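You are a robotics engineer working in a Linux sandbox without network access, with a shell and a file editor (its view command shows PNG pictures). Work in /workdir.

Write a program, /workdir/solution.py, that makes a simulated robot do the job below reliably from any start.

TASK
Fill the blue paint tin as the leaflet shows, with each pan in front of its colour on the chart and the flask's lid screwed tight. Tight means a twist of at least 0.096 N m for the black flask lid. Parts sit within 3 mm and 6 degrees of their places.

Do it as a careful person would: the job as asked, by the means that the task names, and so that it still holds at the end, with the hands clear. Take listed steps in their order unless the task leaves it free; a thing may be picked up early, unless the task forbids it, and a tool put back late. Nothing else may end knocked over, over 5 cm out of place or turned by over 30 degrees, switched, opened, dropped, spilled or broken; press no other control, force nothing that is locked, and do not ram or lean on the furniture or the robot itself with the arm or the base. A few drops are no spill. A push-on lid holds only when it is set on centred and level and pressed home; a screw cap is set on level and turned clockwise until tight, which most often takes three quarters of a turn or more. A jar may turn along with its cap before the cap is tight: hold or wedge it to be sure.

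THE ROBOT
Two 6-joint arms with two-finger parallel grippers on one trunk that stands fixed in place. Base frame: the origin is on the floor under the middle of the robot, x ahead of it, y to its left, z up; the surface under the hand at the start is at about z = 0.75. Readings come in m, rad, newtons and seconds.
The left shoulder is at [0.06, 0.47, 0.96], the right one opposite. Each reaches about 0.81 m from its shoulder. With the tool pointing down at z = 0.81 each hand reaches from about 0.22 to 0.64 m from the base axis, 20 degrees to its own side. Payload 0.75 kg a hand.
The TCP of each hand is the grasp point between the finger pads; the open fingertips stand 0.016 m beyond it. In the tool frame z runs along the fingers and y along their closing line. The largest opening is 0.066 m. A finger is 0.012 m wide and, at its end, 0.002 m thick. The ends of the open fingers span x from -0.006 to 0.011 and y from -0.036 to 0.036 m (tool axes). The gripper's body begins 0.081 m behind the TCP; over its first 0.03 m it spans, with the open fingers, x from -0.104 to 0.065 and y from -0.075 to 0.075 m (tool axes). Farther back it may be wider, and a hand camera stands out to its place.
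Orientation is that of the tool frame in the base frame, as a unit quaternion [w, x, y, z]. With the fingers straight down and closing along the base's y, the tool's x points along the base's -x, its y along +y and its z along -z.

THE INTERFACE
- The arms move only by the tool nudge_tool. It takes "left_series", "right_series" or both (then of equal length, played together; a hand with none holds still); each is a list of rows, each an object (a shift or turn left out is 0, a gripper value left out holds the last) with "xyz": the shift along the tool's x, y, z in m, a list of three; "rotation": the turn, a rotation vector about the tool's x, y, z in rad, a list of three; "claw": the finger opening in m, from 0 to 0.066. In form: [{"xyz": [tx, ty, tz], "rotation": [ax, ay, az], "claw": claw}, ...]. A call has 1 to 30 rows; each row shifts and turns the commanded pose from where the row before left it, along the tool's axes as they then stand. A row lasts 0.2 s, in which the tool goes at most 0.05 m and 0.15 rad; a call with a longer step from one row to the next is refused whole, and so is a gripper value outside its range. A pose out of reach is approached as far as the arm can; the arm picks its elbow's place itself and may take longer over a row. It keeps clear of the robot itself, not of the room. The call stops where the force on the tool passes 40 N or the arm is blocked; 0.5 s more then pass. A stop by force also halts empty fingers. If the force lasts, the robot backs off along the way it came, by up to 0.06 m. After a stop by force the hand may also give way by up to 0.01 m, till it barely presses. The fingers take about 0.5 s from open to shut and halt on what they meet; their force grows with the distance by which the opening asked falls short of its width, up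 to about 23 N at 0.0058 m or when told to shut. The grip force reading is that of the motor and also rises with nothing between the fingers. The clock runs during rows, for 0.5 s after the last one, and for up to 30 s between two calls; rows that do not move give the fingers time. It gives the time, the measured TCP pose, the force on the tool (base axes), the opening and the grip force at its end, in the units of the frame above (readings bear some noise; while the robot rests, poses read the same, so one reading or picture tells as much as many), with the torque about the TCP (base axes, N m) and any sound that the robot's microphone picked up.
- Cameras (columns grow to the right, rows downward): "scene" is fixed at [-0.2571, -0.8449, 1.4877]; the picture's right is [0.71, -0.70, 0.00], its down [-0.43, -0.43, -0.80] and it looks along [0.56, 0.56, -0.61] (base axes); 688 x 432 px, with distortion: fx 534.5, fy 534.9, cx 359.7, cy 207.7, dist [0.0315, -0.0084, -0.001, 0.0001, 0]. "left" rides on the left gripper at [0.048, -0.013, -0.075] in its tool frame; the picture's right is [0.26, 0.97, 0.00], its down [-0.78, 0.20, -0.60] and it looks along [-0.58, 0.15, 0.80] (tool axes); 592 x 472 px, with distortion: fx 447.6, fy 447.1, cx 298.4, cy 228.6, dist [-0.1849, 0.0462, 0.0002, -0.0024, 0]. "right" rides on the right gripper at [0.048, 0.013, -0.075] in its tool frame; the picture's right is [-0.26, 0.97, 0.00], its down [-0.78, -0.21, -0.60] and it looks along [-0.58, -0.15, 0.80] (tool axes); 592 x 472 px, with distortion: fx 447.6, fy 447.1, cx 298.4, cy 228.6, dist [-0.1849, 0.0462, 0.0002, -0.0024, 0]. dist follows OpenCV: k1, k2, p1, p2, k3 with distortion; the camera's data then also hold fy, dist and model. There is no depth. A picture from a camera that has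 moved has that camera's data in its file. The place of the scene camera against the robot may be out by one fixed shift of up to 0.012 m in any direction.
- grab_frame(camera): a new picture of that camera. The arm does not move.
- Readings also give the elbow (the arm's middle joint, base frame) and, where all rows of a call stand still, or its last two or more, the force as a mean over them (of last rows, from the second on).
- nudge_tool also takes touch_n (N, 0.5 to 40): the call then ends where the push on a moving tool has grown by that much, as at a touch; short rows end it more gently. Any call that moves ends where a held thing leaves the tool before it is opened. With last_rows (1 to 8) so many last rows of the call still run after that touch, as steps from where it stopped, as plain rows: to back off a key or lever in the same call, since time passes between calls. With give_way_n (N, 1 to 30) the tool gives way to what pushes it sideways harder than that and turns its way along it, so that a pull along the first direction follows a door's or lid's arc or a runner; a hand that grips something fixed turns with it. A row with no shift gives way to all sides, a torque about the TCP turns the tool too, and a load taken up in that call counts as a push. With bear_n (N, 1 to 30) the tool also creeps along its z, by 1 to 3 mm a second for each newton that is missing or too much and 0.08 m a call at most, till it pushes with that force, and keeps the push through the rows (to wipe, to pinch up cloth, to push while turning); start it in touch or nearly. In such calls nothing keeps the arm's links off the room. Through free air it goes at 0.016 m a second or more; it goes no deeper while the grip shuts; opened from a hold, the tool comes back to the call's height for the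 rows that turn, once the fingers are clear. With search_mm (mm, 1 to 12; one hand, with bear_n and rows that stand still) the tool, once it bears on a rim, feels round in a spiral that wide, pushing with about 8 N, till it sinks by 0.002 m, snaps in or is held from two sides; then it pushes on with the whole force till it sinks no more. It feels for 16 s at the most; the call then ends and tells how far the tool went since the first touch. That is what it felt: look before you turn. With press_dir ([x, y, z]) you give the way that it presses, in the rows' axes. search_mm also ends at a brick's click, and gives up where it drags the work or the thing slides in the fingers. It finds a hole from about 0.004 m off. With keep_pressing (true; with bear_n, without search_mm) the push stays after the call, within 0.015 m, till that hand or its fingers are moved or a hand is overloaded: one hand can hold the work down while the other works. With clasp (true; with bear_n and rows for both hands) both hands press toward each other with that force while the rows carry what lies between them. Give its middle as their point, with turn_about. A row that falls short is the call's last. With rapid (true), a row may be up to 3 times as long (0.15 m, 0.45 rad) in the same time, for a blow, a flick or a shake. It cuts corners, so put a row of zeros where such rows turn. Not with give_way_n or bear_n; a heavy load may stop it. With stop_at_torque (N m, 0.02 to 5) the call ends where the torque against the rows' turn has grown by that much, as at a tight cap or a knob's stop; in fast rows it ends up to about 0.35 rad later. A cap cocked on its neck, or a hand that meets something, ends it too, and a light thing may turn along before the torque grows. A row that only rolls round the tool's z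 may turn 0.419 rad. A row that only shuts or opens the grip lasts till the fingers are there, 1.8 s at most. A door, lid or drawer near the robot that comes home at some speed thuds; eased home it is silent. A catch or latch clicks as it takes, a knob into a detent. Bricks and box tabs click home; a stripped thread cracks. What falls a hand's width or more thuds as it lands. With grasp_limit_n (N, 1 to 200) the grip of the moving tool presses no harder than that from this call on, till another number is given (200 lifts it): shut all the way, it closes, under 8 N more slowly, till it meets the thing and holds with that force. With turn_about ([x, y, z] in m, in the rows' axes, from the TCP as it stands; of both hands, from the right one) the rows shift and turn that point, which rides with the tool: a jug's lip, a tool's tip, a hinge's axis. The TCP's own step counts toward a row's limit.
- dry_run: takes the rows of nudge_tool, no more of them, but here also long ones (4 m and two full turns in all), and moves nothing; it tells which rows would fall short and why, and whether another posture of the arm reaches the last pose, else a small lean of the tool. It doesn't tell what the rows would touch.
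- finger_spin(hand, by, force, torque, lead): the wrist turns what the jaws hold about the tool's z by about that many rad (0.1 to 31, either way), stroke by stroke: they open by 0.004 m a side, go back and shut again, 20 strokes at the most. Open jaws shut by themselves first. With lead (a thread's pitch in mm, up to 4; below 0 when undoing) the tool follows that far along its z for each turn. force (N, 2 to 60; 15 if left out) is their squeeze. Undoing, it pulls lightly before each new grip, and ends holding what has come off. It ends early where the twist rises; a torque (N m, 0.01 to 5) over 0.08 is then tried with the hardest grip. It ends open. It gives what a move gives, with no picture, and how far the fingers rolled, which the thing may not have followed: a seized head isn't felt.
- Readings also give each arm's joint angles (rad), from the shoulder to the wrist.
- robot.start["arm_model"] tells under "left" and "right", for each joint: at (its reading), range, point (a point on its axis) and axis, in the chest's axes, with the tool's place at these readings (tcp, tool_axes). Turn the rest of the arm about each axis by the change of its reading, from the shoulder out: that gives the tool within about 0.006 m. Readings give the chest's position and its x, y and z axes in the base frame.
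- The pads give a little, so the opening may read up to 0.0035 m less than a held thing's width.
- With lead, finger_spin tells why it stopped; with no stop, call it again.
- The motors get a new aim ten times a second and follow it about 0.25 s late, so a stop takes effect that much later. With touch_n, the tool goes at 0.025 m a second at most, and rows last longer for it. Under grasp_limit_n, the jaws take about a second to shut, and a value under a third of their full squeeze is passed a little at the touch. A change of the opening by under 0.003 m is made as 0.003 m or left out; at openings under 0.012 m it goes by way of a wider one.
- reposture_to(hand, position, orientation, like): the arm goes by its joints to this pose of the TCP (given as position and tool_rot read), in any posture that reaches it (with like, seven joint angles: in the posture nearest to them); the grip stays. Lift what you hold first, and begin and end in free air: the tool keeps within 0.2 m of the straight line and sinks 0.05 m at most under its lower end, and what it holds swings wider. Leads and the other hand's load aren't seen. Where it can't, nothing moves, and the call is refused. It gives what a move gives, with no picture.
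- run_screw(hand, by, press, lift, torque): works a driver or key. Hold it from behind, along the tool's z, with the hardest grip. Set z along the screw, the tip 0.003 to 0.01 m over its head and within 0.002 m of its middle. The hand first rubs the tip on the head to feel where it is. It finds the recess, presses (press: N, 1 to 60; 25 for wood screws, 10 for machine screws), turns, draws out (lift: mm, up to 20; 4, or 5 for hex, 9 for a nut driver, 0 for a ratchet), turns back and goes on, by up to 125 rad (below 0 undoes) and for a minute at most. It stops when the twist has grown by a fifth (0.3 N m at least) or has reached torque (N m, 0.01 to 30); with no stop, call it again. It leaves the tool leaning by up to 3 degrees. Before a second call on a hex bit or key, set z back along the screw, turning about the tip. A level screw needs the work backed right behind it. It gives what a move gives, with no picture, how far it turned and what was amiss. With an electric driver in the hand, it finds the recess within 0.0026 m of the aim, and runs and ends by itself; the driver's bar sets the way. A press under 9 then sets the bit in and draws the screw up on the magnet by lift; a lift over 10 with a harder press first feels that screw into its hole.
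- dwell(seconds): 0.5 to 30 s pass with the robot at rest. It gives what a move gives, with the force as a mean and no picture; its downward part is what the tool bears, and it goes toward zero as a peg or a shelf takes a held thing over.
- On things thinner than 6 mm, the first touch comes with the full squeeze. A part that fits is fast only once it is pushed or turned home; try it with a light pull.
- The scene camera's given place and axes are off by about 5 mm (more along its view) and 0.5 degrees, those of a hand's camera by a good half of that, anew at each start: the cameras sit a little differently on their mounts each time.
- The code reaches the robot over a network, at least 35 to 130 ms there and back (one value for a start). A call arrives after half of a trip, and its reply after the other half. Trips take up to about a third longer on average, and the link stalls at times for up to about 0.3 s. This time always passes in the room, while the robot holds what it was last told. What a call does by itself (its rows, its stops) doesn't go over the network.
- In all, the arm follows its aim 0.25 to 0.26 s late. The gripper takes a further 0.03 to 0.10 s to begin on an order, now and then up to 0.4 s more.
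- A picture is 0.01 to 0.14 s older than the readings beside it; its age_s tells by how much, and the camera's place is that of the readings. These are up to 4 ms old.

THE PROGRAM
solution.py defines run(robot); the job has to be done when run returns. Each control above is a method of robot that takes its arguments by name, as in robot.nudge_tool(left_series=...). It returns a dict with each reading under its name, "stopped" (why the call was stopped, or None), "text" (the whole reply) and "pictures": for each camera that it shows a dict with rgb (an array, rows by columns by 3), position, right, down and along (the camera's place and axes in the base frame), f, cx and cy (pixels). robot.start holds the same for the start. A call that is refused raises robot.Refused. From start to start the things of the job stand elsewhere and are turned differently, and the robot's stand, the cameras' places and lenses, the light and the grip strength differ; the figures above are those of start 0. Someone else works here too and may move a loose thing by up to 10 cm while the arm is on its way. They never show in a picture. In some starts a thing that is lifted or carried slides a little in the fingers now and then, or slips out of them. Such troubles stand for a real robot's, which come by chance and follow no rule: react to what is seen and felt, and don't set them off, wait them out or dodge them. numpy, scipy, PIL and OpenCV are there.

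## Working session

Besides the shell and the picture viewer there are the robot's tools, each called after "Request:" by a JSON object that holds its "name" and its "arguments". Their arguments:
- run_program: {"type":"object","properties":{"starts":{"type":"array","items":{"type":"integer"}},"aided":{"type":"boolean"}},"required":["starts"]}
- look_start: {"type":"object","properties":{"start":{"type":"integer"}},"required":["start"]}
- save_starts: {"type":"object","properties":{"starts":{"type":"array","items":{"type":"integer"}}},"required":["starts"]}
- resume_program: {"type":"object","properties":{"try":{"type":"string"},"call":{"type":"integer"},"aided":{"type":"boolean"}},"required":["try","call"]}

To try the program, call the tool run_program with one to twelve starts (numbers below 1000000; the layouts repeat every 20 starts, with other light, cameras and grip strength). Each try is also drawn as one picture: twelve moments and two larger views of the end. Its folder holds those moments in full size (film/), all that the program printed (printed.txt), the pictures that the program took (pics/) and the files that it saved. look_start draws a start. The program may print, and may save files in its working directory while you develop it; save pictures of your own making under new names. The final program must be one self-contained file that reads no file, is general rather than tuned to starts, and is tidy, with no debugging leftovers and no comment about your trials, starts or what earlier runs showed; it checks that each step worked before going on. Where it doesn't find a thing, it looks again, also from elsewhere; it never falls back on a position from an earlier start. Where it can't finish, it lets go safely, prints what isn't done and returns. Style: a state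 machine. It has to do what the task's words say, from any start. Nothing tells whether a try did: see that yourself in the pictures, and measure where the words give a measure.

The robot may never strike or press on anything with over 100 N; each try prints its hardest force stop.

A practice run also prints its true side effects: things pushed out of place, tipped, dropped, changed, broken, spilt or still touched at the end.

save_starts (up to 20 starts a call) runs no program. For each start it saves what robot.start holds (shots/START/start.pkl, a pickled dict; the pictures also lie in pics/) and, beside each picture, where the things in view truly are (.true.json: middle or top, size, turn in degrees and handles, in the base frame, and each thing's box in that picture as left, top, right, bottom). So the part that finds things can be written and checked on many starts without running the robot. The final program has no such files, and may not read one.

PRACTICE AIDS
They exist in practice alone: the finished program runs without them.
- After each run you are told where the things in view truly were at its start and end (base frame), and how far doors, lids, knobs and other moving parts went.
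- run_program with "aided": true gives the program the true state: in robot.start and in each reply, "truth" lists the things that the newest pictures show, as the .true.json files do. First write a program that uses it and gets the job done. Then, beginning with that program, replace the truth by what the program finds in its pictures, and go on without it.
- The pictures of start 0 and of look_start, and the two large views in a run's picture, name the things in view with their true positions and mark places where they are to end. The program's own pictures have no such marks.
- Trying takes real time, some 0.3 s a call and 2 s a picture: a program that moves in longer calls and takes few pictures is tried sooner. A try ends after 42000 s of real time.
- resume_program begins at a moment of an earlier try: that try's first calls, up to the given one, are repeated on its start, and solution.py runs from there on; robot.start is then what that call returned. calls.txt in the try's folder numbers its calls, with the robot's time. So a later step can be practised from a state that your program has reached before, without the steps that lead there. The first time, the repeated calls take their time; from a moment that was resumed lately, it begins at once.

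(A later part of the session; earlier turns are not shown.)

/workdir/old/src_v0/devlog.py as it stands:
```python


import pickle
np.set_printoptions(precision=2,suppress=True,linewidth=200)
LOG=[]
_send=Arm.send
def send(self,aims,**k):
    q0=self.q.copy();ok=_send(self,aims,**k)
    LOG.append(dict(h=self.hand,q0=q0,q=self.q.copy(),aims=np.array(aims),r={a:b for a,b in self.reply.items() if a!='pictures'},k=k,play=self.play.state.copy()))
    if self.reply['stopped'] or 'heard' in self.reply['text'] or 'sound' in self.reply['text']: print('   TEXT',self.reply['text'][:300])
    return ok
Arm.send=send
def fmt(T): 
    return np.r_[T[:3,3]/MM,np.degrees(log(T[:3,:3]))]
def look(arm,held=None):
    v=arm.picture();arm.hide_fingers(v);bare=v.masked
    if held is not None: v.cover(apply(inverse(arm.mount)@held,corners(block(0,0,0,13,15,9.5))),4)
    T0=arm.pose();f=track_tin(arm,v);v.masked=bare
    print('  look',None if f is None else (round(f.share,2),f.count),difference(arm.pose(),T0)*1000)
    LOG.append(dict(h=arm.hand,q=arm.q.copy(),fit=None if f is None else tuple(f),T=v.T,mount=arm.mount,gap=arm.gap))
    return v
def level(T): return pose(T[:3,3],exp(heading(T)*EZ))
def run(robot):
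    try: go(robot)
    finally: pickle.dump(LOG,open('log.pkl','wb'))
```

```bash
cd /workdir && cat build.sh && wc -l src/*.py && cat src/job.py
```

```text
#!/bin/bash
cd /workdir; out=""; for n in "$@"; do out="$out src/$n.py"; done; cat $out > solution.py; python3 -m py_compile solution.py && wc -l solution.py
  327 src/arm.py
   67 src/devlog.py
   32 src/exp1.py
   13 src/exp10.py
   46 src/exp2.py
   37 src/exp3.py
   35 src/exp4.py
   65 src/exp5.py
   13 src/exp6.py
   25 src/exp7.py
   28 src/exp8.py
   26 src/exp9.py
   12 src/expcap.py
   63 src/find.py
  441 src/job.py
   97 src/kin.py
  291 src/model.py
    7 src/only.py
  107 src/plan.py
   23 src/resume.py
  314 src/vis.py
 2069 total


PARK = {"left": (0.28, 0.42, 1.08), "right": (0.24, -0.38, 1.08)}
TIN_LOOKS = ((0.45, 0.06, 0), (0.38, 0, -0.4), (0.52, 0.14, 0), (0.38, 0.18, 0.3), (0.48, -0.04, -0.6), (0.3, 0.08, 0))
SAFE, CARRY = 60.0, 47.0
ENTRY_OFFSET = 1.8
NO_FORCE = np.zeros((1, 3))
TIGHT = 0.096


def swung(T, point, by):
    """The hand's pose turned about its wrist so that the point moves sideways by so much."""
    wrist = apply(T, -TIP[:3, 3] - HAND * EZ)
    spoke = point - wrist
    by = by - EZ * (by @ spoke) / spoke[2]
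    return pose(wrist, exp(np.cross(spoke, by) / (spoke @ spoke))) @ pose(-wrist) @ T


class Job:
    """The state machine: each state does one step, checks it and returns the next state."""

    def __init__(self, robot):
        self.robot = robot
        self.arms = [Arm(robot, hand) for hand in HANDS]
        self.parts, self.board = [], np.eye(4)
        self.arm, self.part, self.plan, self.held = self.arms[0], None, None, None

    def run(self):
        state = self.prepare
        while state:
            try:
                state = state()
            except (Trouble, self.robot.Refused) as trouble:
                print("Trouble:", trouble)
                state = None if state == self.finish else self.recover if self.part else self.finish

    # Moving between the work and the waiting places

    def waiting_pose(self, arm, y=None):
        x, park_y, z = PARK[arm.hand]
        return inverse(arm.skew.anchor) @ pose([x, park_y if y is None else y, z], facing())

    def gate(self, arm):
        return self.waiting_pose(arm, arm.skew.anchor[1, 3] + arm.side * 0.18)

    def park(self, arm):
        if not arm.parked:
            arm.move(arm.above(arm.pose(), SAFE), self.gate(arm), self.waiting_pose(arm), pace=35)
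            arm.parked = True

    def engage(self, arm):
        for other in self.arms:
            if other is not arm:
                self.park(other)
        if arm.parked:
            arm.move(self.gate(arm), pace=35)
        arm.parked, self.arm = False, arm

    # Looking

    def look(self):
        """Takes a picture and corrects the arm's pose by the tin in it; view.anchored tells whether it could."""
        arm, view = self.arm, self.arm.picture()
        bare = view.masked
        for part in self.parts:
            if part.done or (part is self.part and self.held is not None):
                T = part.pose if part.done else arm.pose() @ self.held
                view.cover(apply(inverse(view.T) @ T, part.hull()), 3)
        fit = follow_tin(arm, view) if arm.skew.samples else None
        if fit is None:
            fit = find_tin(view)
            if fit is not None:
                self.place_tin(level(view.T @ fit.C))
        if fit is not None:
            T = inverse(fit.C) @ inverse(arm.mount)
            B = lever(T[:3, 3])
            arm.skew.learn(arm.q, T, B @ fit.covariance @ B.T * 2)
        view.T, view.masked, view.anchored = arm.pose() @ arm.mount, bare, fit is not None
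        return view

    def place_tin(self, found):
        """Takes note of the tin's being found afresh at this pose in the axes used so far."""
        if not self.arm.skew.samples:
            anchor = self.arm.skew.anchor @ found
            for arm in self.arms:
                if not arm.skew.samples:
                    arm.skew.anchor = anchor
        elif np.linalg.norm(found[:2, 3]) > 0.015 or abs(heading(found)) > 0.1:
            change = inverse(flat(*found[:2, 3] / MM, 0, heading(found)))
            self.board = change @ self.board
            for arm in self.arms:
                arm.skew.rebase(change)
            for part in self.parts:
                if part.pose is not None and not part.done:
                    part.pose = change @ part.pose

    def look_at(self, arm, target, yaw, away):
        T = arm.viewpoint(target, yaw, away)
        if T is None:
            return None
        self.engage(arm)
        arm.travel(T, SAFE, claw=WIDEST if self.held is None else None)
        return self.look()

    def seek_tin(self, arm):
        """Looks from above, from one place after another, until the tin is in the picture."""
        for x, y, yaw in TIN_LOOKS:
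            target = apply(inverse(arm.skew.anchor), [x, y, BOARD_GUESS * MM]) / MM
            view = self.look_at(arm, target, yaw * arm.side, 380)
            if view and view.anchored:
                return
        raise Trouble("the paint tin was not found")

    def note_parts(self, view, heights=(0,)):
        """Notes where the picture shows the parts that are still loose; returns those that it shows."""
        seen = []
        for part in self.parts:
            sought = (heights, 0.65) if part is self.part else ((0,), 0.8)
            T = None if part.done else find_part(view, part, *sought)
            if T is not None and distance(apply(inverse(self.board), T[None, :3, 3]), BOARD_BOX) < 0.1:
                part.pose = level(T if part.pose is None else part.nearest_turn(T, part.pose))
                seen.append(part)
        return seen

    def see_held(self):
        """Looks at the part in the fingers and at the tin below; returns the part's pose."""
        arm, part = self.arm, self.part
        if not self.holding():
            raise Trouble(f"the {part.name} has left the fingers")
        view = self.look()
        if self.plan.final and not view.anchored:
            self.seek_tin(arm)
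            raise Trouble("the tin was not seen where it had been")
        B, guess = block_diag(self.held[:3, :3].T, self.held[:3, :3].T), arm.pose() @ self.pinched(self.held)
        fits = [part.fit(view, guess, B @ np.diag([0.003, 0.0002, slide, 0.004, turn, 0.004]) ** 2 @ B.T, search)
                for (slide, turn), search in zip(part.slides, (16, 28))]
        T, _ = fits[fits[1][1] > fits[0][1] + 0.08]
        if T is not None:
            self.held = inverse(arm.pose()) @ T
        return arm.pose() @ self.held

    def holding(self):
        return self.held is not None and abs(self.arm.gap + 1 - self.part.width(self.plan.hold)) < 3

    def pinched(self, held):
        """The nearest pose in the fingers that the two flat pads allow."""
        return step(unstep(held @ self.plan.hold) * [1, 0, 1, 0, 1, 0]) @ inverse(self.plan.hold)

    def take_hold(self, T):
        """Shuts the fingers on the part, which lies at T."""
        self.arm.grip(0)
        self.held = self.pinched(inverse(self.arm.pose()) @ T)
        if not self.holding():
            raise Trouble(f"the fingers missed the {self.part.name}")

    def touch(self):
        for arm in self.arms:
            arm.skew.touches += 1

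    # States

    def prepare(self):
        """Calibrates the hand cameras and clears the space over the table."""
        for arm in reversed(self.arms):
            known, waiting = arm.find_mount(View(self.robot.start["pictures"][arm.hand])), self.waiting_pose(arm)
            arm.move(arm.above(arm.pose(), waiting[2, 3] / MM - 30), waiting, claw=WIDEST)
            arm.parked = True
            for y in (0.3, 0.2, 0.1):
                if not known:
                    arm.move(self.waiting_pose(arm, arm.side * y))
                    known = arm.find_mount(arm.picture())
                    arm.move(self.waiting_pose(arm))
        return self.locate_tin

    def locate_tin(self):
        """Finds the tin and reads from its chart which pan belongs in which well."""
        arm, colours = self.arms[0], None
        self.seek_tin(arm)
        for yaw, y in ((-0.7, 20), (-1.3, 0), (0, 0), (-0.4, -40), (-1.0, 50)):
            if colours is None:
                view = self.look_at(arm, (70, y, 0), yaw, 260)
                colours = read_chart(view) if view and view.anchored else None
        if colours is None:
            raise Trouble("the colour chart could not be read")
        self.parts = [Pan(colour, y) for colour, y in zip(colours, WELL_YS)]
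        self.parts += [Brush("brush", flat(CLIP_X, np.mean(CLIP_YS), CLIP_SEAT + 4.5)),
                       Flask("flask", flat(0, BAY_Y, BAY_FLOOR)), Lid()]
        return self.survey

    def survey(self):
        """Each hand takes its bearings from the tin and looks over its end of the board."""
        for arm in self.arms:
            for y, yaw, away in ((30, 0.8, 270), (70, 0.5, 240), (0, 1.2, 240), (60, 1.2, 300), (0, 0.3, 330)):
                view = None if arm.skew.samples else self.look_at(arm, (50, arm.side * y, 0), -arm.side * yaw, away)
                if view and view.anchored:
                    self.note_parts(view)
            view = self.look_at(arm, (50, arm.side * 190, 0), -arm.side * 0.3, 260)
            if view:
                self.note_parts(view)
        return self.choose

    def choose(self):
        """Takes the next part in the leaflet's order and plans its way."""
        self.part, self.plan = next((part for part in self.parts if not part.done), None), None
        if self.part is None:
            return self.inspect
        if self.part.troubles > 10:
            return self.finish
        if self.part.pose is None:
            return self.search
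        self.plan = Planner(self.arms, self.parts, self.board).plan(self.part)
        self.part.pose = self.part.pose @ flat(0, 0, 0, self.plan.turn)
        return self.pick

    def search(self):
        """Looks for the part where it was last, then all over the board."""
        part = self.part
        places = [(x, y) for y in (190, -190, 0, 260, -250, 90, -90) for x in (0, 110)]
        if part.hint is not None:
            places = sorted(places + [tuple(part.hint)], key=lambda place: np.linalg.norm(place - part.hint))
        for turn in (0.3, 0.9):
            for x, y in places:
                for arm in sorted(self.arms, key=lambda arm: -arm.side * y):
                    view = self.look_at(arm, (x, y, 0), -arm.side * turn * (y > -220), 220)
                    if view:
                        break
                if view and part in self.note_parts(view, (0, 10, 20)):
                    return self.choose
        print(f"The {part.name} was not found.")
        return self.finish

    def pick(self):
        """Closes in on the part, looking at it on the way, and takes it."""
        arm, part, hold = self.plan.arm, self.part, self.plan.hold
        width, strain = part.width(hold), arm.strain(part.pose @ hold)
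        self.engage(arm)
        arm.travel(raised(part.pose @ hold, 42), SAFE - 15, claw=max(width + OPENING, 42))
        for height in (part.box[1, 2] / MM - part.grip_z + 5, 0):
            planned, view = part.pose, self.look()
            T = part.fit_resting(view, planned, [0.004, 0.004, 0.002, 0.02, 0.02, 0.1], 20)
            lost = T is None or not part.confirmed(view, T)
            part.hint, part.pose = planned[:2, 3] / MM, None
            if height or lost:
                self.note_parts(view, (0, 10, 20) if lost else ())
            if not lost:
                part.pose = level(T)
            if part.pose is None:
                raise Trouble(f"the {part.name} is not where it was")
            if lost or np.linalg.norm(difference(T, planned)[:2]) > 0.012 or arm.strain(part.pose @ hold) > strain + 8:
                part.troubles += 0.5
                return self.choose
            arm.settle(raised(part.pose @ hold, height), 1.2 if height == 0 else 3, pace=10,
                       claw=None if height else width + OPENING)
        self.take_hold(part.pose)
        return self.turn if isinstance(part, Lid) and part.on_neck(part.pose) else self.carry

    def carry(self):
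        """Brings the part over its goal."""
        arm, part, plan = self.arm, self.part, self.plan
        goal = part.leaning(arm.side, ENTRY_OFFSET, 0) if plan.final and isinstance(part, Block) else plan.goal
        under = -part.box[0, 2] / MM
        over = (52 if isinstance(part, Lid) else 39 + under) - goal[2, 3] / MM
        arm.travel(raised(goal, over) @ inverse(self.held), CARRY + under + part.grip_z)
        self.see_held()
        if not plan.final:
            return self.set_down
        return self.insert if isinstance(part, Block) else self.lay_in if isinstance(part, Brush) else self.cap

    def set_down(self):
        """Leaves the part on the board for the next hold."""
        arm, goal = self.arm, self.plan.goal
        arm.move(raised(goal, 5) @ inverse(self.held), pace=10)
        self.see_held()
        arm.move(raised(goal, -0.3) @ inverse(self.held), pace=3, forces=NO_FORCE)
        return self.release

    def insert(self):
        """Dips one corner into the recess, slides it against the two walls and lowers the part along them."""
        arm, part = self.arm, self.part
        toward = np.array([-1, arm.side, 0])
        low = part.box[1] * toward
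        nook = apply(part.leaning(arm.side, 0, 0), low)
        for wider, farther in ((0, 1.3), (0, 1.6), (0.7, 1.3), (0, 2.2), (1.2, 1.8)):
            entry = ENTRY_OFFSET + wider
            arm.settle(part.leaning(arm.side, entry, -3) @ inverse(self.held), 1.5, pace=8)
            self.see_held()
            for depth in (2.0, 3.5):
                arm.move(part.leaning(arm.side, entry, depth) @ inverse(self.held), pace=2, forces=NO_FORCE)
                corner = apply(arm.pose() @ self.held, low)
                if corner[2] < nook[2] - 0.8 * MM:
                    break
            slid = swung(arm.pose(), corner, nook - corner + toward * farther * MM)
            sunk = raised(slid, (nook - apply(slid @ self.held, low))[2] / MM - 6.5)
            rocked = [turned(sunk, corner, yaw) for yaw in (0.015, -0.015, 0)]
            arm.move(slid, sunk, *rocked, pace=1.5, forces=[0.3 * toward] * 5)
            self.touch()
            off = difference(self.see_held(), part.home) / MM
            if off[2] < part.rim - part.home[2, 3] / MM - 0.6 and np.hypot(*off[:2]) < 2:
                return self.lower if isinstance(part, Flask) else self.release
        raise Trouble(f"the {part.name} does not go in")

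    def lower(self):
        """Straightens the flask in the bay and lowers it to the floor."""
        arm, part = self.arm, self.part
        arm.move(*(raised(part.home, mm) @ inverse(self.held) for mm in (5, 0)), pace=2, forces=np.zeros((2, 3)))
        if difference(self.see_held(), part.home)[2] > 5 * MM:
            raise Trouble("the flask has caught on the bay")
        return self.release

    def lay_in(self):
        """Lays the brush into both clips."""
        arm, part = self.arm, self.part
        arm.settle(raised(part.home, 8) @ inverse(self.held), 0.9, pace=8)
        self.see_held()
        arm.move(raised(part.home, -0.5) @ inverse(self.held), pace=2, forces=NO_FORCE)
        self.touch()
        self.see_held()
        return self.release

    def cap(self):
        """Sets the lid level on the flask's neck."""
        arm, goal = self.arm, self.plan.goal
        for _ in range(4):
            arm.settle(raised(goal, 14) @ inverse(self.held), 1.0, pace=8)
            self.see_held()
            arm.move(raised(goal, 2) @ inverse(self.held), pace=2, forces=NO_FORCE)
            self.touch()
            if self.part.on_thread(self.see_held()):
                return self.turn
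        raise Trouble("the lid does not go on the neck")

    def turn(self):
        """One clockwise stroke under a light push, in steps that get shorter once the twist rises.

        The lid is tight when the twist has grown well past the measure, or stays past it while the fingers slip.
        """
        arm, lid = self.arm, self.part
        start, angle = heading(arm.pose() @ self.held), 0.0
        while angle < np.pi and len(lid.twists) < 130:
            rising = lid.rises(2).max() > 0.6 * TIGHT
            angle += np.radians(5 if rising else 15)
            height = (arm.pose() @ self.held)[2, 3] / MM
            goal = flat(0, BAY_Y, height - 2, start - angle) @ inverse(self.held)
            if arm.strain(goal) > (4 if angle > STROKE else 1e6):
                return self.regrip
            arm.move(goal, pace=11, forces=[-2.5 * rising * EZ])
            lid.twists.append(arm.twist())
            lid.tight = lid.rises(2).min() > 1.7 * TIGHT or lid.rises(6).min() > TIGHT
            if lid.tight:
                self.touch()
                return self.release
        return self.regrip if len(lid.twists) < 130 else self.release

    def regrip(self):
        """Opens the fingers, turns the hand back and takes the lid anew."""
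        arm, lid, hold = self.arm, self.part, self.plan.hold
        T = raised(lid.home, 1.5) @ flat(0, 0, 0, heading(arm.pose() @ self.held))
        for _ in range(12):
            if arm.strain(T @ flat(0, 0, 0, lid.turns[1]) @ hold) < max(arm.strain(T @ hold), 1.5):
                T = T @ flat(0, 0, 0, lid.turns[1])
        lid.pose, self.held = T, None
        self.touch()
        arm.grip(lid.width(hold) + OPENING)
        arm.move(T @ hold, pace=10)
        self.look()
        if np.linalg.norm(difference(T @ hold, arm.pose())[:3]) > 1.5 * MM:
            arm.settle(T @ hold, 1.5, pace=10)
        self.take_hold(T)
        return self.turn

    def release(self):
        """Lets go, draws back and looks where the part has come to lie."""
        arm, part = self.arm, self.part
        part.pose, self.held = level(arm.pose() @ self.held), None
        arm.grip(part.width(self.plan.hold) + OPENING - 2)
        arm.move(raised(arm.pose(), 42 if isinstance(part, Brush) else 22))
        if isinstance(part, Brush):
            arm.grip(42)
        lean = 0.1 if isinstance(part, Block) else 0.015
        T = part.fit_resting(self.look(), part.pose, [0.003, 0.003, 0.003, lean, lean, 0.1], 16)
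        if T is None:
            raise Trouble(f"the {part.name} is not where it was put")
        part.pose = level(T)
        part.done = self.plan.final and part.seated(T)
        if self.plan.final and not part.done:
            raise Trouble(f"the {part.name} does not sit in its place")
        return self.choose

    def inspect(self):
        """Looks over the filled tin; a part that none of the pictures shows in its place is taken up again."""
        doubted = [part for part in self.parts if not isinstance(part, Flask)]
        arm = self.arms[0]
        for y, yaw, away in ((0, -0.9, 260), (-50, -0.4, 200), (60, -0.4, 200), (-40, -1.3, 200)):
            view = self.look_at(arm, (10, y, 20), yaw, away) if doubted else None
            for part in list(doubted) if view and view.anchored else ():
                T, _ = part.fit(view, part.home, [0.003, 0.003, 0.0007, 0.01, 0.01, 0.05], 10)
                if T is not None and part.seated(T):
                    doubted.remove(part)
        for part in doubted:
            part.hint, part.pose, part.done = part.home[:2, 3] / MM, None, False
            part.troubles += 4
        return self.choose if doubted else self.finish

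    def recover(self):
        """Frees the hand after a step that went wrong, and starts on the part anew."""
        arm, part = self.arm, self.part
        part.troubles += 1
        if part.troubles > 15:
            return self.finish
        if self.plan:
            part.failed.append(self.plan)
        if self.holding():
            if isinstance(part, Lid) and part.on_neck(arm.pose() @ self.held):
                return self.release
            if len(part.failed) % 3 == 0 or part.troubles > 10:
                self.plan = Planner(self.arms, self.parts, self.board).lay_aside(part, self.plan)
            arm.rise(CARRY)
            return self.carry
        if self.held is not None:
            part.hint, part.pose, self.held = arm.pose()[:2, 3] / MM, None, None
        if arm.gap < 38:
            arm.grip(arm.gap + OPENING)
        arm.rise(CARRY)
        return self.choose

    def finish(self):
        """Takes the hands clear and tells what is left undone."""
        if self.held is not None:
            self.arm.grip(self.arm.gap + OPENING)
        for part in self.parts:
            if not part.done:
                print(f"Not done: the {part.name}.")
        if not self.parts:
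            print("Not done: the whole job.")
        for arm in self.arms:
            self.park(arm)
        return None


def run(robot):
    Job(robot).run()
```

```bash
cd /workdir && cat src/arm.py src/plan.py
```

```text
TIP = flat(4.33, 0, 15.2)
STIFFNESS = np.array([40.0, 160.0, 170.0, 30.0, 35.0, 17.0])
WIDEST = 66.0
BOARD_GUESS = 756.0
STAND_FRONT, STAND_TOP, OVER_STAND = 0.18, 0.847, 100.0
GRIPPER = MM * np.array([(u * (1 + 0.29 * back), s * min(33 + 0.42 * back, 59), 16 - back)
                         for back in range(0, 92, 5) for u in (-1, 1) for s in (-1, 1)]
                        + [(x, s * y, z) for x, y in ((-100, 22), (52, 28), (18, 74), (-30, 74))
                           for s in (-1, 1) for z in (-80, -95, -110)])


def tip_pose(hand, q):
    return pose(*fk(hand, q)) @ TIP


def tip_joints(hand, T):
    T = T @ inverse(TIP)
    return ik(hand, T[:3, 3], T[:3, :3])


def tip_jacobian(hand, q):
    p, R, points, axes = chain(hand, q)
    return np.vstack([np.cross(axes, p + R @ TIP[:3, 3] - points).T, axes.T])


class Skew:
    """Takes joint readings to true fingertip poses in the tin's axes.

    The anchor is the tin's place in the base frame; what remains is a Gaussian process over the joint angles.
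    The tin is loose, so it is allowed to creep a little with each touch.
    """

    ANCHOR_SPREAD = np.array([0.03, 0.03, 0.015, 0.004, 0.004, 0.1]) ** 2
    CREEP = np.array([0.5 * MM, 0.5 * MM, 0, 0, 0, 0.004]) ** 2

    def __init__(self, hand):
        self.hand = hand
        self.anchor, self.samples, self.seen, self.touches = flat(0, 0, BOARD_GUESS), [], [], 0

    def read(self, q):
        return inverse(self.anchor) @ tip_pose(self.hand, q)

    def features(self, q, touches):
        R = self.anchor[:3, :3].T
        return q, block_diag(R, R) @ tip_jacobian(self.hand, q), lever(self.read(q)[:3, 3]), touches

    def kernel(self, a, others):
        """Covariance between the error at one posture and those at others, side by side."""
        q, J, A, touches = (np.array(column) for column in zip(*others))
        d2 = (q - a[0]) ** 2
        k = 0.03 ** 2 + 0.005 ** 2 * np.exp(-d2 / 2 / 0.2 ** 2) \
            + 0.006 ** 2 * np.exp(-d2.sum(1, keepdims=True) / 2 / 0.7 ** 2)
        loose = self.ANCHOR_SPREAD + np.outer(np.minimum(touches, a[3]), self.CREEP)
        return (np.einsum("aj,nj,nbj->anb", a[1], k, J) + np.einsum("aj,nj,nbj->anb", a[2], loose, A)).reshape(6, -1)

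    def learn(self, q, T, covariance):
        self.samples.append((q, T, covariance + np.diag([0.15 * MM] * 3 + [0.001] * 3) ** 2, self.touches))
        if len(self.samples) > 40:
            Q = np.array([s[0] for s in self.samples])
            del self.samples[int((np.linalg.norm(Q[:, None] - Q, axis=2) + 9 * np.tri(len(Q))).min(1).argmin())]
        self.solve()
        if len(self.samples) < 12:
            w = self.ANCHOR_SPREAD * (np.hstack([s[2].T for s in self.seen]) @ self.weights)
            self.anchor = self.anchor @ inverse(step(w * [1, 1, 1, 0, 0, 1]))
            self.solve()

    def solve(self):
        self.seen = [self.features(s[0], s[3]) for s in self.samples]
        K = np.vstack([self.kernel(s, self.seen) for s in self.seen]) + block_diag(*(s[2] for s in self.samples))
        self.inverse = np.linalg.inv(K)
        self.weights = self.inverse @ np.concatenate([difference(s[1], self.read(s[0])) for s in self.samples])

    def rebase(self, change):
        """The tin has been moved: change takes poses in its old axes to its new ones."""
        self.anchor = self.anchor @ inverse(change)
        self.samples = [(q, change @ T, covariance, touches) for q, T, covariance, touches in self.samples]
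        self.touches += 100
        if self.samples:
            self.solve()

    def mean(self, q):
        return self.kernel(self.features(q, self.touches), self.seen) @ self.weights if self.seen else np.zeros(6)

    def covariance(self, q):
        here = self.features(q, self.touches)
        k = self.kernel(here, self.seen) if self.seen else None
        return self.kernel(here, [here]) - (k @ self.inverse @ k.T if self.seen else 0)

    def pose(self, q):
        return shifted(self.read(q), self.mean(q))

    def joints(self, T, near):
        """The joint readings at which the fingertips lie at T, or None."""
        q = tip_joints(self.hand, self.anchor @ T)
        q = near if q is None else q
        for _ in range(3):
            if q is not None:
                q = tip_joints(self.hand, self.anchor @ shifted(T, -self.mean(q)))
        return q


class Play:
    """Where the soft joints rest against their command: they sag with their load and trail by their friction.

    A Kalman filter tracks the error of the commanded pose as reckoned, and for each joint its sag,
    its friction and how that grows with the load.
    """

    SHAKE = np.diag(np.repeat([0.6 * MM, 0.0018], 3)) ** 2
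    SCATTER = np.diag([1.0, 1.8, 1.1, 1.2, 1.2, 1.2]) ** 2 * 1e-6
    DRIFT = np.diag(np.repeat([0.03 * MM, 0.00025], 3)) ** 2
    JUMP = np.diag(np.repeat([10 * MM, 0.01], 3)) ** 2

    def __init__(self, hand):
        self.hand = hand
        self.state = np.ravel([[0, 2.8, 3, 10, 6, 0], [4.8, 2, 5, 1, 1.3, 4], [0, 1.45, 0.8, 0, 0, 0]]) * 1e-3
        spread = np.ravel([[0] * 6, [0, 0.7, 1, 8, 8, 0], [1.5, 1.5, 2, 1, 1, 1.5], [0, 0.4, 0.4, 0, 0, 0]]) * 1e-3
        self.P = np.diag(spread ** 2)

    def terms(self, q, way):
        load = gravity(self.hand, q)
        return np.hstack([np.diag(load), -np.eye(6) * way, -np.diag(way * np.abs(load))])

    def lag(self, q, way=0):
        return self.terms(q, way) @ self.state

    def restart(self, q, spread):
        """The commanded pose as guessed from the readings alone, good to so many rad at each joint."""
        p, R = fk(self.hand, q - self.lag(q))
        B = lever(-p) @ jacobian(self.hand, q) * spread
        self.P = block_diag(B @ B.T, self.P[6:, 6:])
        return pose(p, R)

    def learn(self, aim, q, way):
        """Takes in where the joints came to rest; returns the correction of the commanded pose.

        A miss far beyond the play means that the robot cut a row short, which shifts the commanded pose.
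        """
        p, moved = fk(self.hand, aim)[0], np.abs(way) >= 1
        to_joints = np.linalg.inv(jacobian(self.hand, aim))
        self.P[:6, :6] += lever(-p) @ self.DRIFT @ lever(-p).T
        H = np.hstack([to_joints @ lever(p), self.terms(q, way)])[moved]
        noise = (to_joints @ self.SHAKE @ to_joints.T + self.SCATTER)[moved][:, moved]
        miss = (q - aim - self.lag(q, way))[moved]
        if miss @ np.linalg.solve(H @ self.P @ H.T + noise, miss) > 80:
            self.P[:6, :6] += lever(-p) @ self.JUMP @ lever(-p).T
        S = H @ self.P @ H.T + noise
        gain = self.P @ H.T @ np.linalg.inv(S * max(1, miss @ np.linalg.solve(S, miss) / 30))
        self.P -= gain @ H @ self.P
        change = gain @ miss
        self.state += change[6:]
        self.state[6:] = np.maximum(self.state[6:], 0)
        return step(change[:6])


class Arm:
    """One arm. Its poses are those of the point between the fingertips, as they truly are, in the tin's axes."""

    def __init__(self, robot, hand):
        self.robot, self.hand, self.side = robot, hand, -SIGN[hand]
        self.skew, self.play = Skew(hand), Play(hand)
        self.take(robot.start)
        self.command = self.play.restart(self.q, 0.004)
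        self.mount = inverse(tip_pose(hand, self.q)) @ View(robot.start["pictures"][hand]).T
        self.parked = False

    def take(self, reply):
        self.reply = reply
        self.q = read_joints(self.hand, reply)
        self.gap = reply[self.hand + "_finger_gap"] / MM

    def pose(self):
        return self.skew.pose(self.q)

    def joints(self, T):
        return self.skew.joints(T, self.q)

    def twist(self):
        """The torque with which the wrist's motor turns the hand clockwise, its friction included."""
        return -np.dot(self.reply[self.hand + "_wrist_torque"], fk(self.hand, self.q)[1][:, 2])

    def clearance(self, q):
        """By how many mm the open gripper, as commanded, keeps in front of the robot's stand or above it."""
        X = apply(pose(*fk(self.hand, q - self.play.lag(q))), GRIPPER)
        return np.maximum(X[:, 0] - STAND_FRONT, X[:, 2] - STAND_TOP).min() / MM

    def strain(self, T):
        """What it costs the arm to hold this pose: more near full stretch or its stand, infinite out of reach."""
        q = self.joints(T)
        if q is None or q[2] < 0.62 or np.any(q < Q_LOW + 0.1) or np.any(q > Q_HIGH - 0.1):
            return np.inf
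        excess = [(1.0 - q[2]) / 0.15, (abs(q[5]) - 2.2) / 0.4, (7 - self.clearance(q)) / 1.5]
        return np.sum(np.maximum(excess, 0) ** 2)

    def send(self, aims, claw=None, rest=1, **options):
        """Commands these joint angles, one row each (more where a step is long)."""
        poses = []
        for q in aims:
            start, goal = poses[-1] if poses else self.command, pose(*fk(self.hand, q))
            d = difference(goal, start)
            n = int(max(np.linalg.norm(d[:3]) / 0.045, np.linalg.norm(d[3:]) / 0.14)) + 1
            poses += [shifted(start, d * (i + 1) / n) for i in range(n)]
        poses += [None] * rest
        while poses:
            rows = []
            for T in poses[:30]:
                d = np.zeros(6) if T is None else np.round(unstep(inverse(self.command) @ T), 4)
                self.command = self.command @ step(d)
                rows.append({"xyz": d[:3].tolist(), "rotation": d[3:].tolist()})
                if claw is not None:
                    rows[-1]["claw"] = round(min(claw, WIDEST) * MM, 4)
            del poses[:30]
            self.take(self.robot.nudge_tool(**{self.hand + "_series": rows}, **options))
            if self.reply["stopped"]:
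                self.command = self.play.restart(self.q, 0.012)
                raise Trouble(f"the {self.hand} arm stopped: {self.reply['stopped']}")

    def path(self, q, goal, pace):
        """Joint angles along the straight way from q to the goal; the wrist rolls the way its range allows."""
        start, end = self.skew.pose(q), self.joints(goal)
        if end is None:
            raise Trouble(f"a pose is out of the {self.hand} arm's reach")
        roll = SIGN[self.hand] * (end[5] - q[5])
        d = difference(goal @ flat(0, 0, 0, -roll), start)
        n = int(max(np.linalg.norm(d[:3]) / (pace * MM), np.linalg.norm(difference(goal, start)[3:]) / 0.11,
                    abs(roll) / 0.13)) + 1
        between = (self.joints(shifted(start, d * i / n) @ flat(0, 0, 0, roll * i / n)) for i in range(1, n))
        return np.array([q] + [q for q in between if q is not None] + [end])

    def route(self, goals, pace):
        paths = []
        for goal in goals:
            paths.append(self.path(paths[-1][-1] if paths else self.q, goal, pace))
        return paths

    def move(self, *goals, pace=25, forces=None, **options):
        """Goes straight from goal to goal, pace mm a row, with each joint's play taken up beforehand.

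        With forces (N, one for each goal) the joints are also bent so far that the fingertips press there.
        """
        way, bend, aims = np.zeros(6), np.zeros(6), []
        for i, path in enumerate(self.route(goals, pace)):
            before = bend
            if forces is not None:
                bend = self.skew.features(path[-1], 0)[1][:3].T @ forces[i] / STIFFNESS
            ways = np.diff(path, axis=0) * (len(path) - 1) / 0.8e-3
            for k, (point, pull) in enumerate(zip(path, np.vstack([ways[:1], ways]))):
                way = np.where(np.abs(pull) >= 1, np.sign(pull), way if i else pull)
                aims.append(point + before + (bend - before) * k / (len(path) - 1) - self.play.lag(point, way))
        self.send(aims, **options)
        if forces is None:
            self.command = self.play.learn(aims[-1], self.q, way) @ self.command

    def settle(self, goal, within, **options):
        """Moves until the readings put the fingertips within so many mm of the goal."""
        for attempt in range(3):
            self.move(goal, **options)
            shift, turn = np.linalg.norm(difference(goal, self.pose()).reshape(2, 3), axis=1)
            if shift < within * MM and turn < within * 0.015:
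                break
            if attempt and shift > 5 * MM:
                raise Trouble(f"the {self.hand} hand is held back")

    def above(self, T, height):
        """The pose lifted to at least so many mm above the board, and drawn toward the shoulder if the reach asks it."""
        T = raised(T, max(height - T[2, 3] / MM, 0))
        inward = (apply(inverse(self.skew.anchor), SHOULDER[self.hand]) - T[:3, 3]) * [0.01, 0.01, 0]
        for _ in range(15):
            q = self.joints(T)
            if q is None or q[2] < 0.6:
                T = shifted(T, inward)
            else:
                break
        return T

    def rise(self, height):
        if self.pose()[2, 3] < (height - 2) * MM:
            self.move(self.above(self.pose(), height), pace=10)

    def travel(self, goal, height, **options):
        """Goes to the goal by a way on which the fingertips keep at least so many mm above the board."""
        for level_mm in (height, max(height, OVER_STAND)):
            lifted = [self.above(T, level_mm) for T in (self.pose(), goal) if T[2, 3] < (level_mm - 2) * MM]
            room = [self.clearance(q) for q in np.vstack(self.route(lifted + [goal], 25))]
            if min(room) > min(room[0], room[-1], 4) - 1:
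                break
        self.move(*lifted, goal, **options)

    def grip(self, gap, **options):
        """Sets the fingers' opening in mm, with the joints amid their play so that they keep still."""
        self.send([self.q - self.play.lag(self.q)], claw=gap, rest=3, **options)

    def picture(self):
        view = View(self.robot.grab_frame(camera=self.hand)["pictures"][self.hand])
        view.T = self.pose() @ self.mount
        for hull in finger_hulls(self.gap):
            view.cover(apply(inverse(self.mount), hull))
        return view

    def find_mount(self, view):
        """Finds the camera's true place on the gripper from the outline of the fingertips."""
        view.masked = np.zeros_like(view.masked)
        edges, C = finger_edges(self.gap), inverse(self.mount)
        dark = cv2.GaussianBlur(np.minimum(view.hsv[..., 2], 0.45), (0, 0), 1.5)
        shifts = np.stack(np.meshgrid(*[np.arange(-10, 11) * MM] * 3), -1).reshape(-1, 3)
        n = outline(view, C, edges[::2])[1]
        uv = view.pixel(apply(C, edges[None, ::2, :3] + shifts[:, None]))
        score = np.tanh((sample(dark, uv + 4 * n) - sample(dark, uv - 4 * n)) / 0.15).sum(1)
        fit = align(view, C @ pose(shifts[score.argmax()]), lambda eye: edges, [0.003] * 3 + [0.004] * 3, (6, 4, 3, 2))
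        if fit.share > 0.8:
            self.mount = inverse(fit.C)
        return fit.share > 0.8

    def viewpoint(self, target, yaw, away):
        """A pose from which the camera, so many mm away, has the target (mm) in the clear part of its picture."""
        for tilt in (-0.2, 0.0, 0.2, 0.4):
            camera = facing(yaw, tilt) @ self.mount[:3, :3]
            T = pose((np.array(target) - away * camera @ [0, -0.15, 1]) * MM, camera) @ inverse(self.mount)
            if self.strain(T) < 4:
                return T
        return None


class Trouble(Exception):
    """A step did not go as planned."""


Plan = namedtuple("Plan", "cost arm turn hold goal final")
NO_PLAN = Plan(np.inf, None, None, None, None, False)
OPENING = 12.0
STROKE = np.radians(60)
BAY_TO_CHART = np.array([0.5, 0.87, 0])


def cheapest(options, default):
    return min(options, key=lambda option: option[0], default=default)


class Planner:
    """Chooses the hand and the hold for a part, and a spot to hand it over where one hand cannot do it all."""

    def __init__(self, arms, parts, board):
        self.arms, self.parts, self.board = arms, parts, board

    def room(self, points, part):
        """The least distance in mm from the points to the tin and to the other parts."""
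        gaps = [distance(points, box) for box in TIN_BLOCKS]
        gaps += [distance(apply(inverse(other.pose), points), other.box)
                 for other in self.parts if other is not part and other.pose is not None]
        return min(gaps) / MM

    def cost(self, arm, part, place, hold):
        """Cost of having the open fingers about the part at this place. The hand stays over the board."""
        T = place @ hold
        strain = arm.strain(T)
        if np.isinf(strain):
            return strain
        fingers = [finger_points(part.width(hold) + extra, s, range(0, 36, 6)) for s in (-1, 1) for extra in (0, OPENING)]
        room = self.room(apply(T, np.vstack(fingers)), part)
        beyond = np.abs(apply(inverse(self.board) @ T, HAND_POINTS)[:, 1]).max() - BOARD_BOX[1, 1]
        return strain + max(beyond / 0.015, 0) ** 2 + max(4 - room, 0) ** 2 + 40 * (room < 0.5)

    def pick(self, arm, part, place, hold):
        return cheapest([(self.cost(arm, part, place @ flat(0, 0, 0, turn), hold), turn) for turn in part.turns], None)

    def finish(self, arm, part, hold):
        """The cost of bringing the part home, and its pose there.

        The lid is set on where the wrist has a stroke left and the camera faces the body of the tin.
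        """
        if isinstance(part, Lid):
            starts = [part.home @ flat(0, 0, 0, turn) for turn in part.turns]
            strains = np.array([arm.strain(T @ hold) for T in starts])
            strains += np.roll(strains, int(round(STROKE / part.turns[1])))
            strains += [1 + (T @ hold)[:3, 0] @ BAY_TO_CHART for T in starts]
            return strains.min(), starts[strains.argmin()]
        places = [part.home] if isinstance(part, Brush) else [part.leaning(arm.side, 0, 0)]
        places += [part.home] * isinstance(part, Flask)
        return max(arm.strain(T @ hold) for T in places), part.home

    def holds(self, part, final):
        """Each hand's holds on the part with their costs; one that has failed before costs more."""
        return [(cost + 5 * sum(plan.arm is arm and np.allclose(plan.hold, hold, atol=0.1) for plan in part.failed), arm, hold)
                for arm in self.arms for cost, hold in part.holds(arm.side, final)]

    def direct(self, part, place):
        best = NO_PLAN
        for cost, arm, hold in self.holds(part, True):
            if cost < best.cost:
                ending, goal = self.finish(arm, part, hold)
                if cost + ending < best.cost:
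                    taking, turn = self.pick(arm, part, place, hold)
                    best = cheapest([best, Plan(cost + ending + taking, arm, turn, hold, goal, True)], None)
        return best

    def spots(self, part):
        """Free places on the board for the part, those best within reach of both arms first."""
        shoulders = [apply(inverse(arm.skew.anchor), SHOULDER[arm.hand]) for arm in self.arms]
        grid = np.array([(x, y, z) for x in np.linspace(*part.box[:, 0], 4) for y in np.linspace(*part.box[:, 1], 9)
                         for z in part.box[:, 2]])
        spots = [self.board @ flat(x, side * y, part.rest_z, yaw) for x in range(-38, 150, 15)
                 for y in range(137, 280, 15) for side in (-1, 1) for yaw in (0, np.pi / 2)]
        for T in sorted(spots, key=lambda T: max(np.linalg.norm(T[:3, 3] - s) for s in shoulders)):
            if self.room(apply(T, grid), part) > 7 and distance(apply(T, grid), TIN_BOX) > 7 * MM:
                yield T

    def shift(self, part, spots):
        """The cheapest way to move the part to one of the spots, each given with the cost of going on from it."""
        best = NO_PLAN
        for cost, arm, hold in self.holds(part, False):
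            taking, turn = self.pick(arm, part, part.pose, hold)
            for onward, spot in spots:
                if cost + taking + onward < best.cost:
                    laying, lay = self.pick(arm, part, spot, hold)
                    plan = Plan(cost + taking + onward + laying, arm, turn, hold, spot @ flat(0, 0, 0, lay), False)
                    best = cheapest([best, plan], None)
        return best

    def lay_aside(self, part, plan):
        """Changes the plan for a held part into leaving it on the board."""
        spots = [(self.pick(plan.arm, part, T, plan.hold), T) for T in islice(self.spots(part), 40)]
        _, turn, spot = cheapest([(*way, T) for way, T in spots], (0, 0, part.pose))
        return plan._replace(goal=spot @ flat(0, 0, 0, turn), final=False)

    def plan(self, part):
        best = self.direct(part, part.pose)
        if best.cost > 12:
            spots = [(self.direct(part, T).cost + 8, T) for T in islice(self.spots(part), 12)]
            best = cheapest([best, self.shift(part, spots)], None)
        if np.isinf(best.cost):
            raise Trouble(f"no hand reaches the {part.name}")
        return best
```

```bash
cd /workdir && ./build.sh kin vis model arm find plan job devlog && cat src/devlog.py
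```

```text
1707 solution.py


import pickle, time, builtins, traceback
TRACE=open('trace.txt','w')
def print(*a):
    builtins.print(*a,file=TRACE,flush=True)
    if isinstance(a[0],str) and a[0].startswith(('Trouble','Not done','The ','   TEXT')): builtins.print(*a)
np.set_printoptions(precision=1,suppress=True,linewidth=200)
LOG=[];NCALL=[0]
def fmt(T): return None if T is None else np.r_[T[:3,3]/MM,np.degrees(log(T[:3,:3]))]
_take=Arm.take
_send=Arm.send
def send(self,aims,**k):
    q0=self.q.copy()
    try: _send(self,aims,**k)
    finally:
        LOG.append(dict(h=self.hand,q0=q0,q=self.q.copy(),aims=np.array(aims),r={a:b for a,b in self.reply.items() if a!='pictures'},k=k,play=self.play.state.copy(),pose=self.pose()))
        t=self.reply['text']
        if self.reply['stopped'] or 'hear' in t or 'sound' in t or 'thud' in t or 'click' in t or 'crack' in t: print('   TEXT',[l for l in t.split('\n') if not l.startswith(('left_','right_','chest'))])
Arm.send=send
_learn=Play.learn
def learn(self,aim,q,way):
    LOG[-1]['learn']=(q-aim,way,0,tip_jacobian(self.hand,q));E=_learn(self,aim,q,way);LOG[-1]['E']=E;return E
Play.learn=learn
_move=Arm.move
def move(self,*goals,**k):
    _move(self,*goals,**k);LOG[-1]['goal']=goals[-1];LOG[-1]['forces']=k.get('forces')
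    if k.get('pace',25)<=10: print('     move',k.get('pace'),difference(self.pose(),goals[-1])*1000,'q3 %.2f'%self.q[2])
Arm.move=move
_look=Job.look
def look(self):
    T0=self.arm.pose();v=_look(self);NCALL[0]+=1
    print('   look',NCALL[0],self.arm.hand,v.anchored,difference(self.arm.pose(),T0)*1000,'t',self.arm.reply['t'])
    LOG.append(dict(h=self.arm.hand,q=self.arm.q.copy(),T=v.T,mount=self.arm.mount,gap=self.arm.gap,held=self.held,part=self.part and self.part.name,anchor=self.arm.skew.anchor,anchored=v.anchored))
    return v
Job.look=look
_fit=Part.fit
def fit(self,view,T,spread,search):
    r=_fit(self,view,T,spread,search)
    if search!=10 or spread[2] is not None and np.ndim(spread)==1 and spread[2]==0.0007: print('     fit',self.name,round(r[1],2),fmt(r[0]))
    return r
Part.fit=fit
_note=Job.note_parts
def note(self,view,heights=(0,)):
    s=_note(self,view,heights);print('     seen',[(p.name,(p.pose[:3,3]/MM).round().astype(int).tolist()) for p in s]);return s
Job.note_parts=note
def traced(name):
    f=getattr(Job,name)
    def g(self):
        if name not in('choose',): print(name.upper(),self.part and self.part.name)
        r=f(self)
        if name=='choose' and r==self.pick:
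            p=self.plan;print('PLAN',self.part.name,p.arm.hand,'cost %.1f'%p.cost,'tilt %.0f'%np.degrees(np.arccos(-p.hold[2,2])),'final' if p.final else fmt(p.goal))
        if name=='pick' and self.held is not None: print('     gap',self.arm.gap,'held',fmt(self.plan.hold@self.held))
        if name=='turn': print('     twists',np.round(np.array(self.part.twists[-14:])*100),len(self.part.twists),fmt(self.arm.pose()@self.held))
        if name=='locate_tin': print('     anchor',fmt(self.arms[0].skew.anchor))
        return r
    setattr(Job,name,g)
for n in 'prepare locate_tin survey choose search pick carry set_down insert lower lay_in cap release recover finish turn regrip inspect'.split():
    if hasattr(Job,n): traced(n)
def run(robot):
    job=Job(robot)
    try: job.run()
    finally:
        pickle.dump(LOG,open('log.pkl','wb'))
        state=dict(parts=[(type(p).__name__,{**p.__dict__,'failed':[]}) for p in job.parts],arms=[dict(skew=a.skew.__dict__,play=a.play.__dict__,command=a.command,mount=a.mount,parked=a.parked) for a in job.arms],held=job.held,plan=job.plan and job.plan._replace(arm=job.plan.arm.hand)._asdict())
        pickle.dump(state,open('state.pkl','wb'))
```

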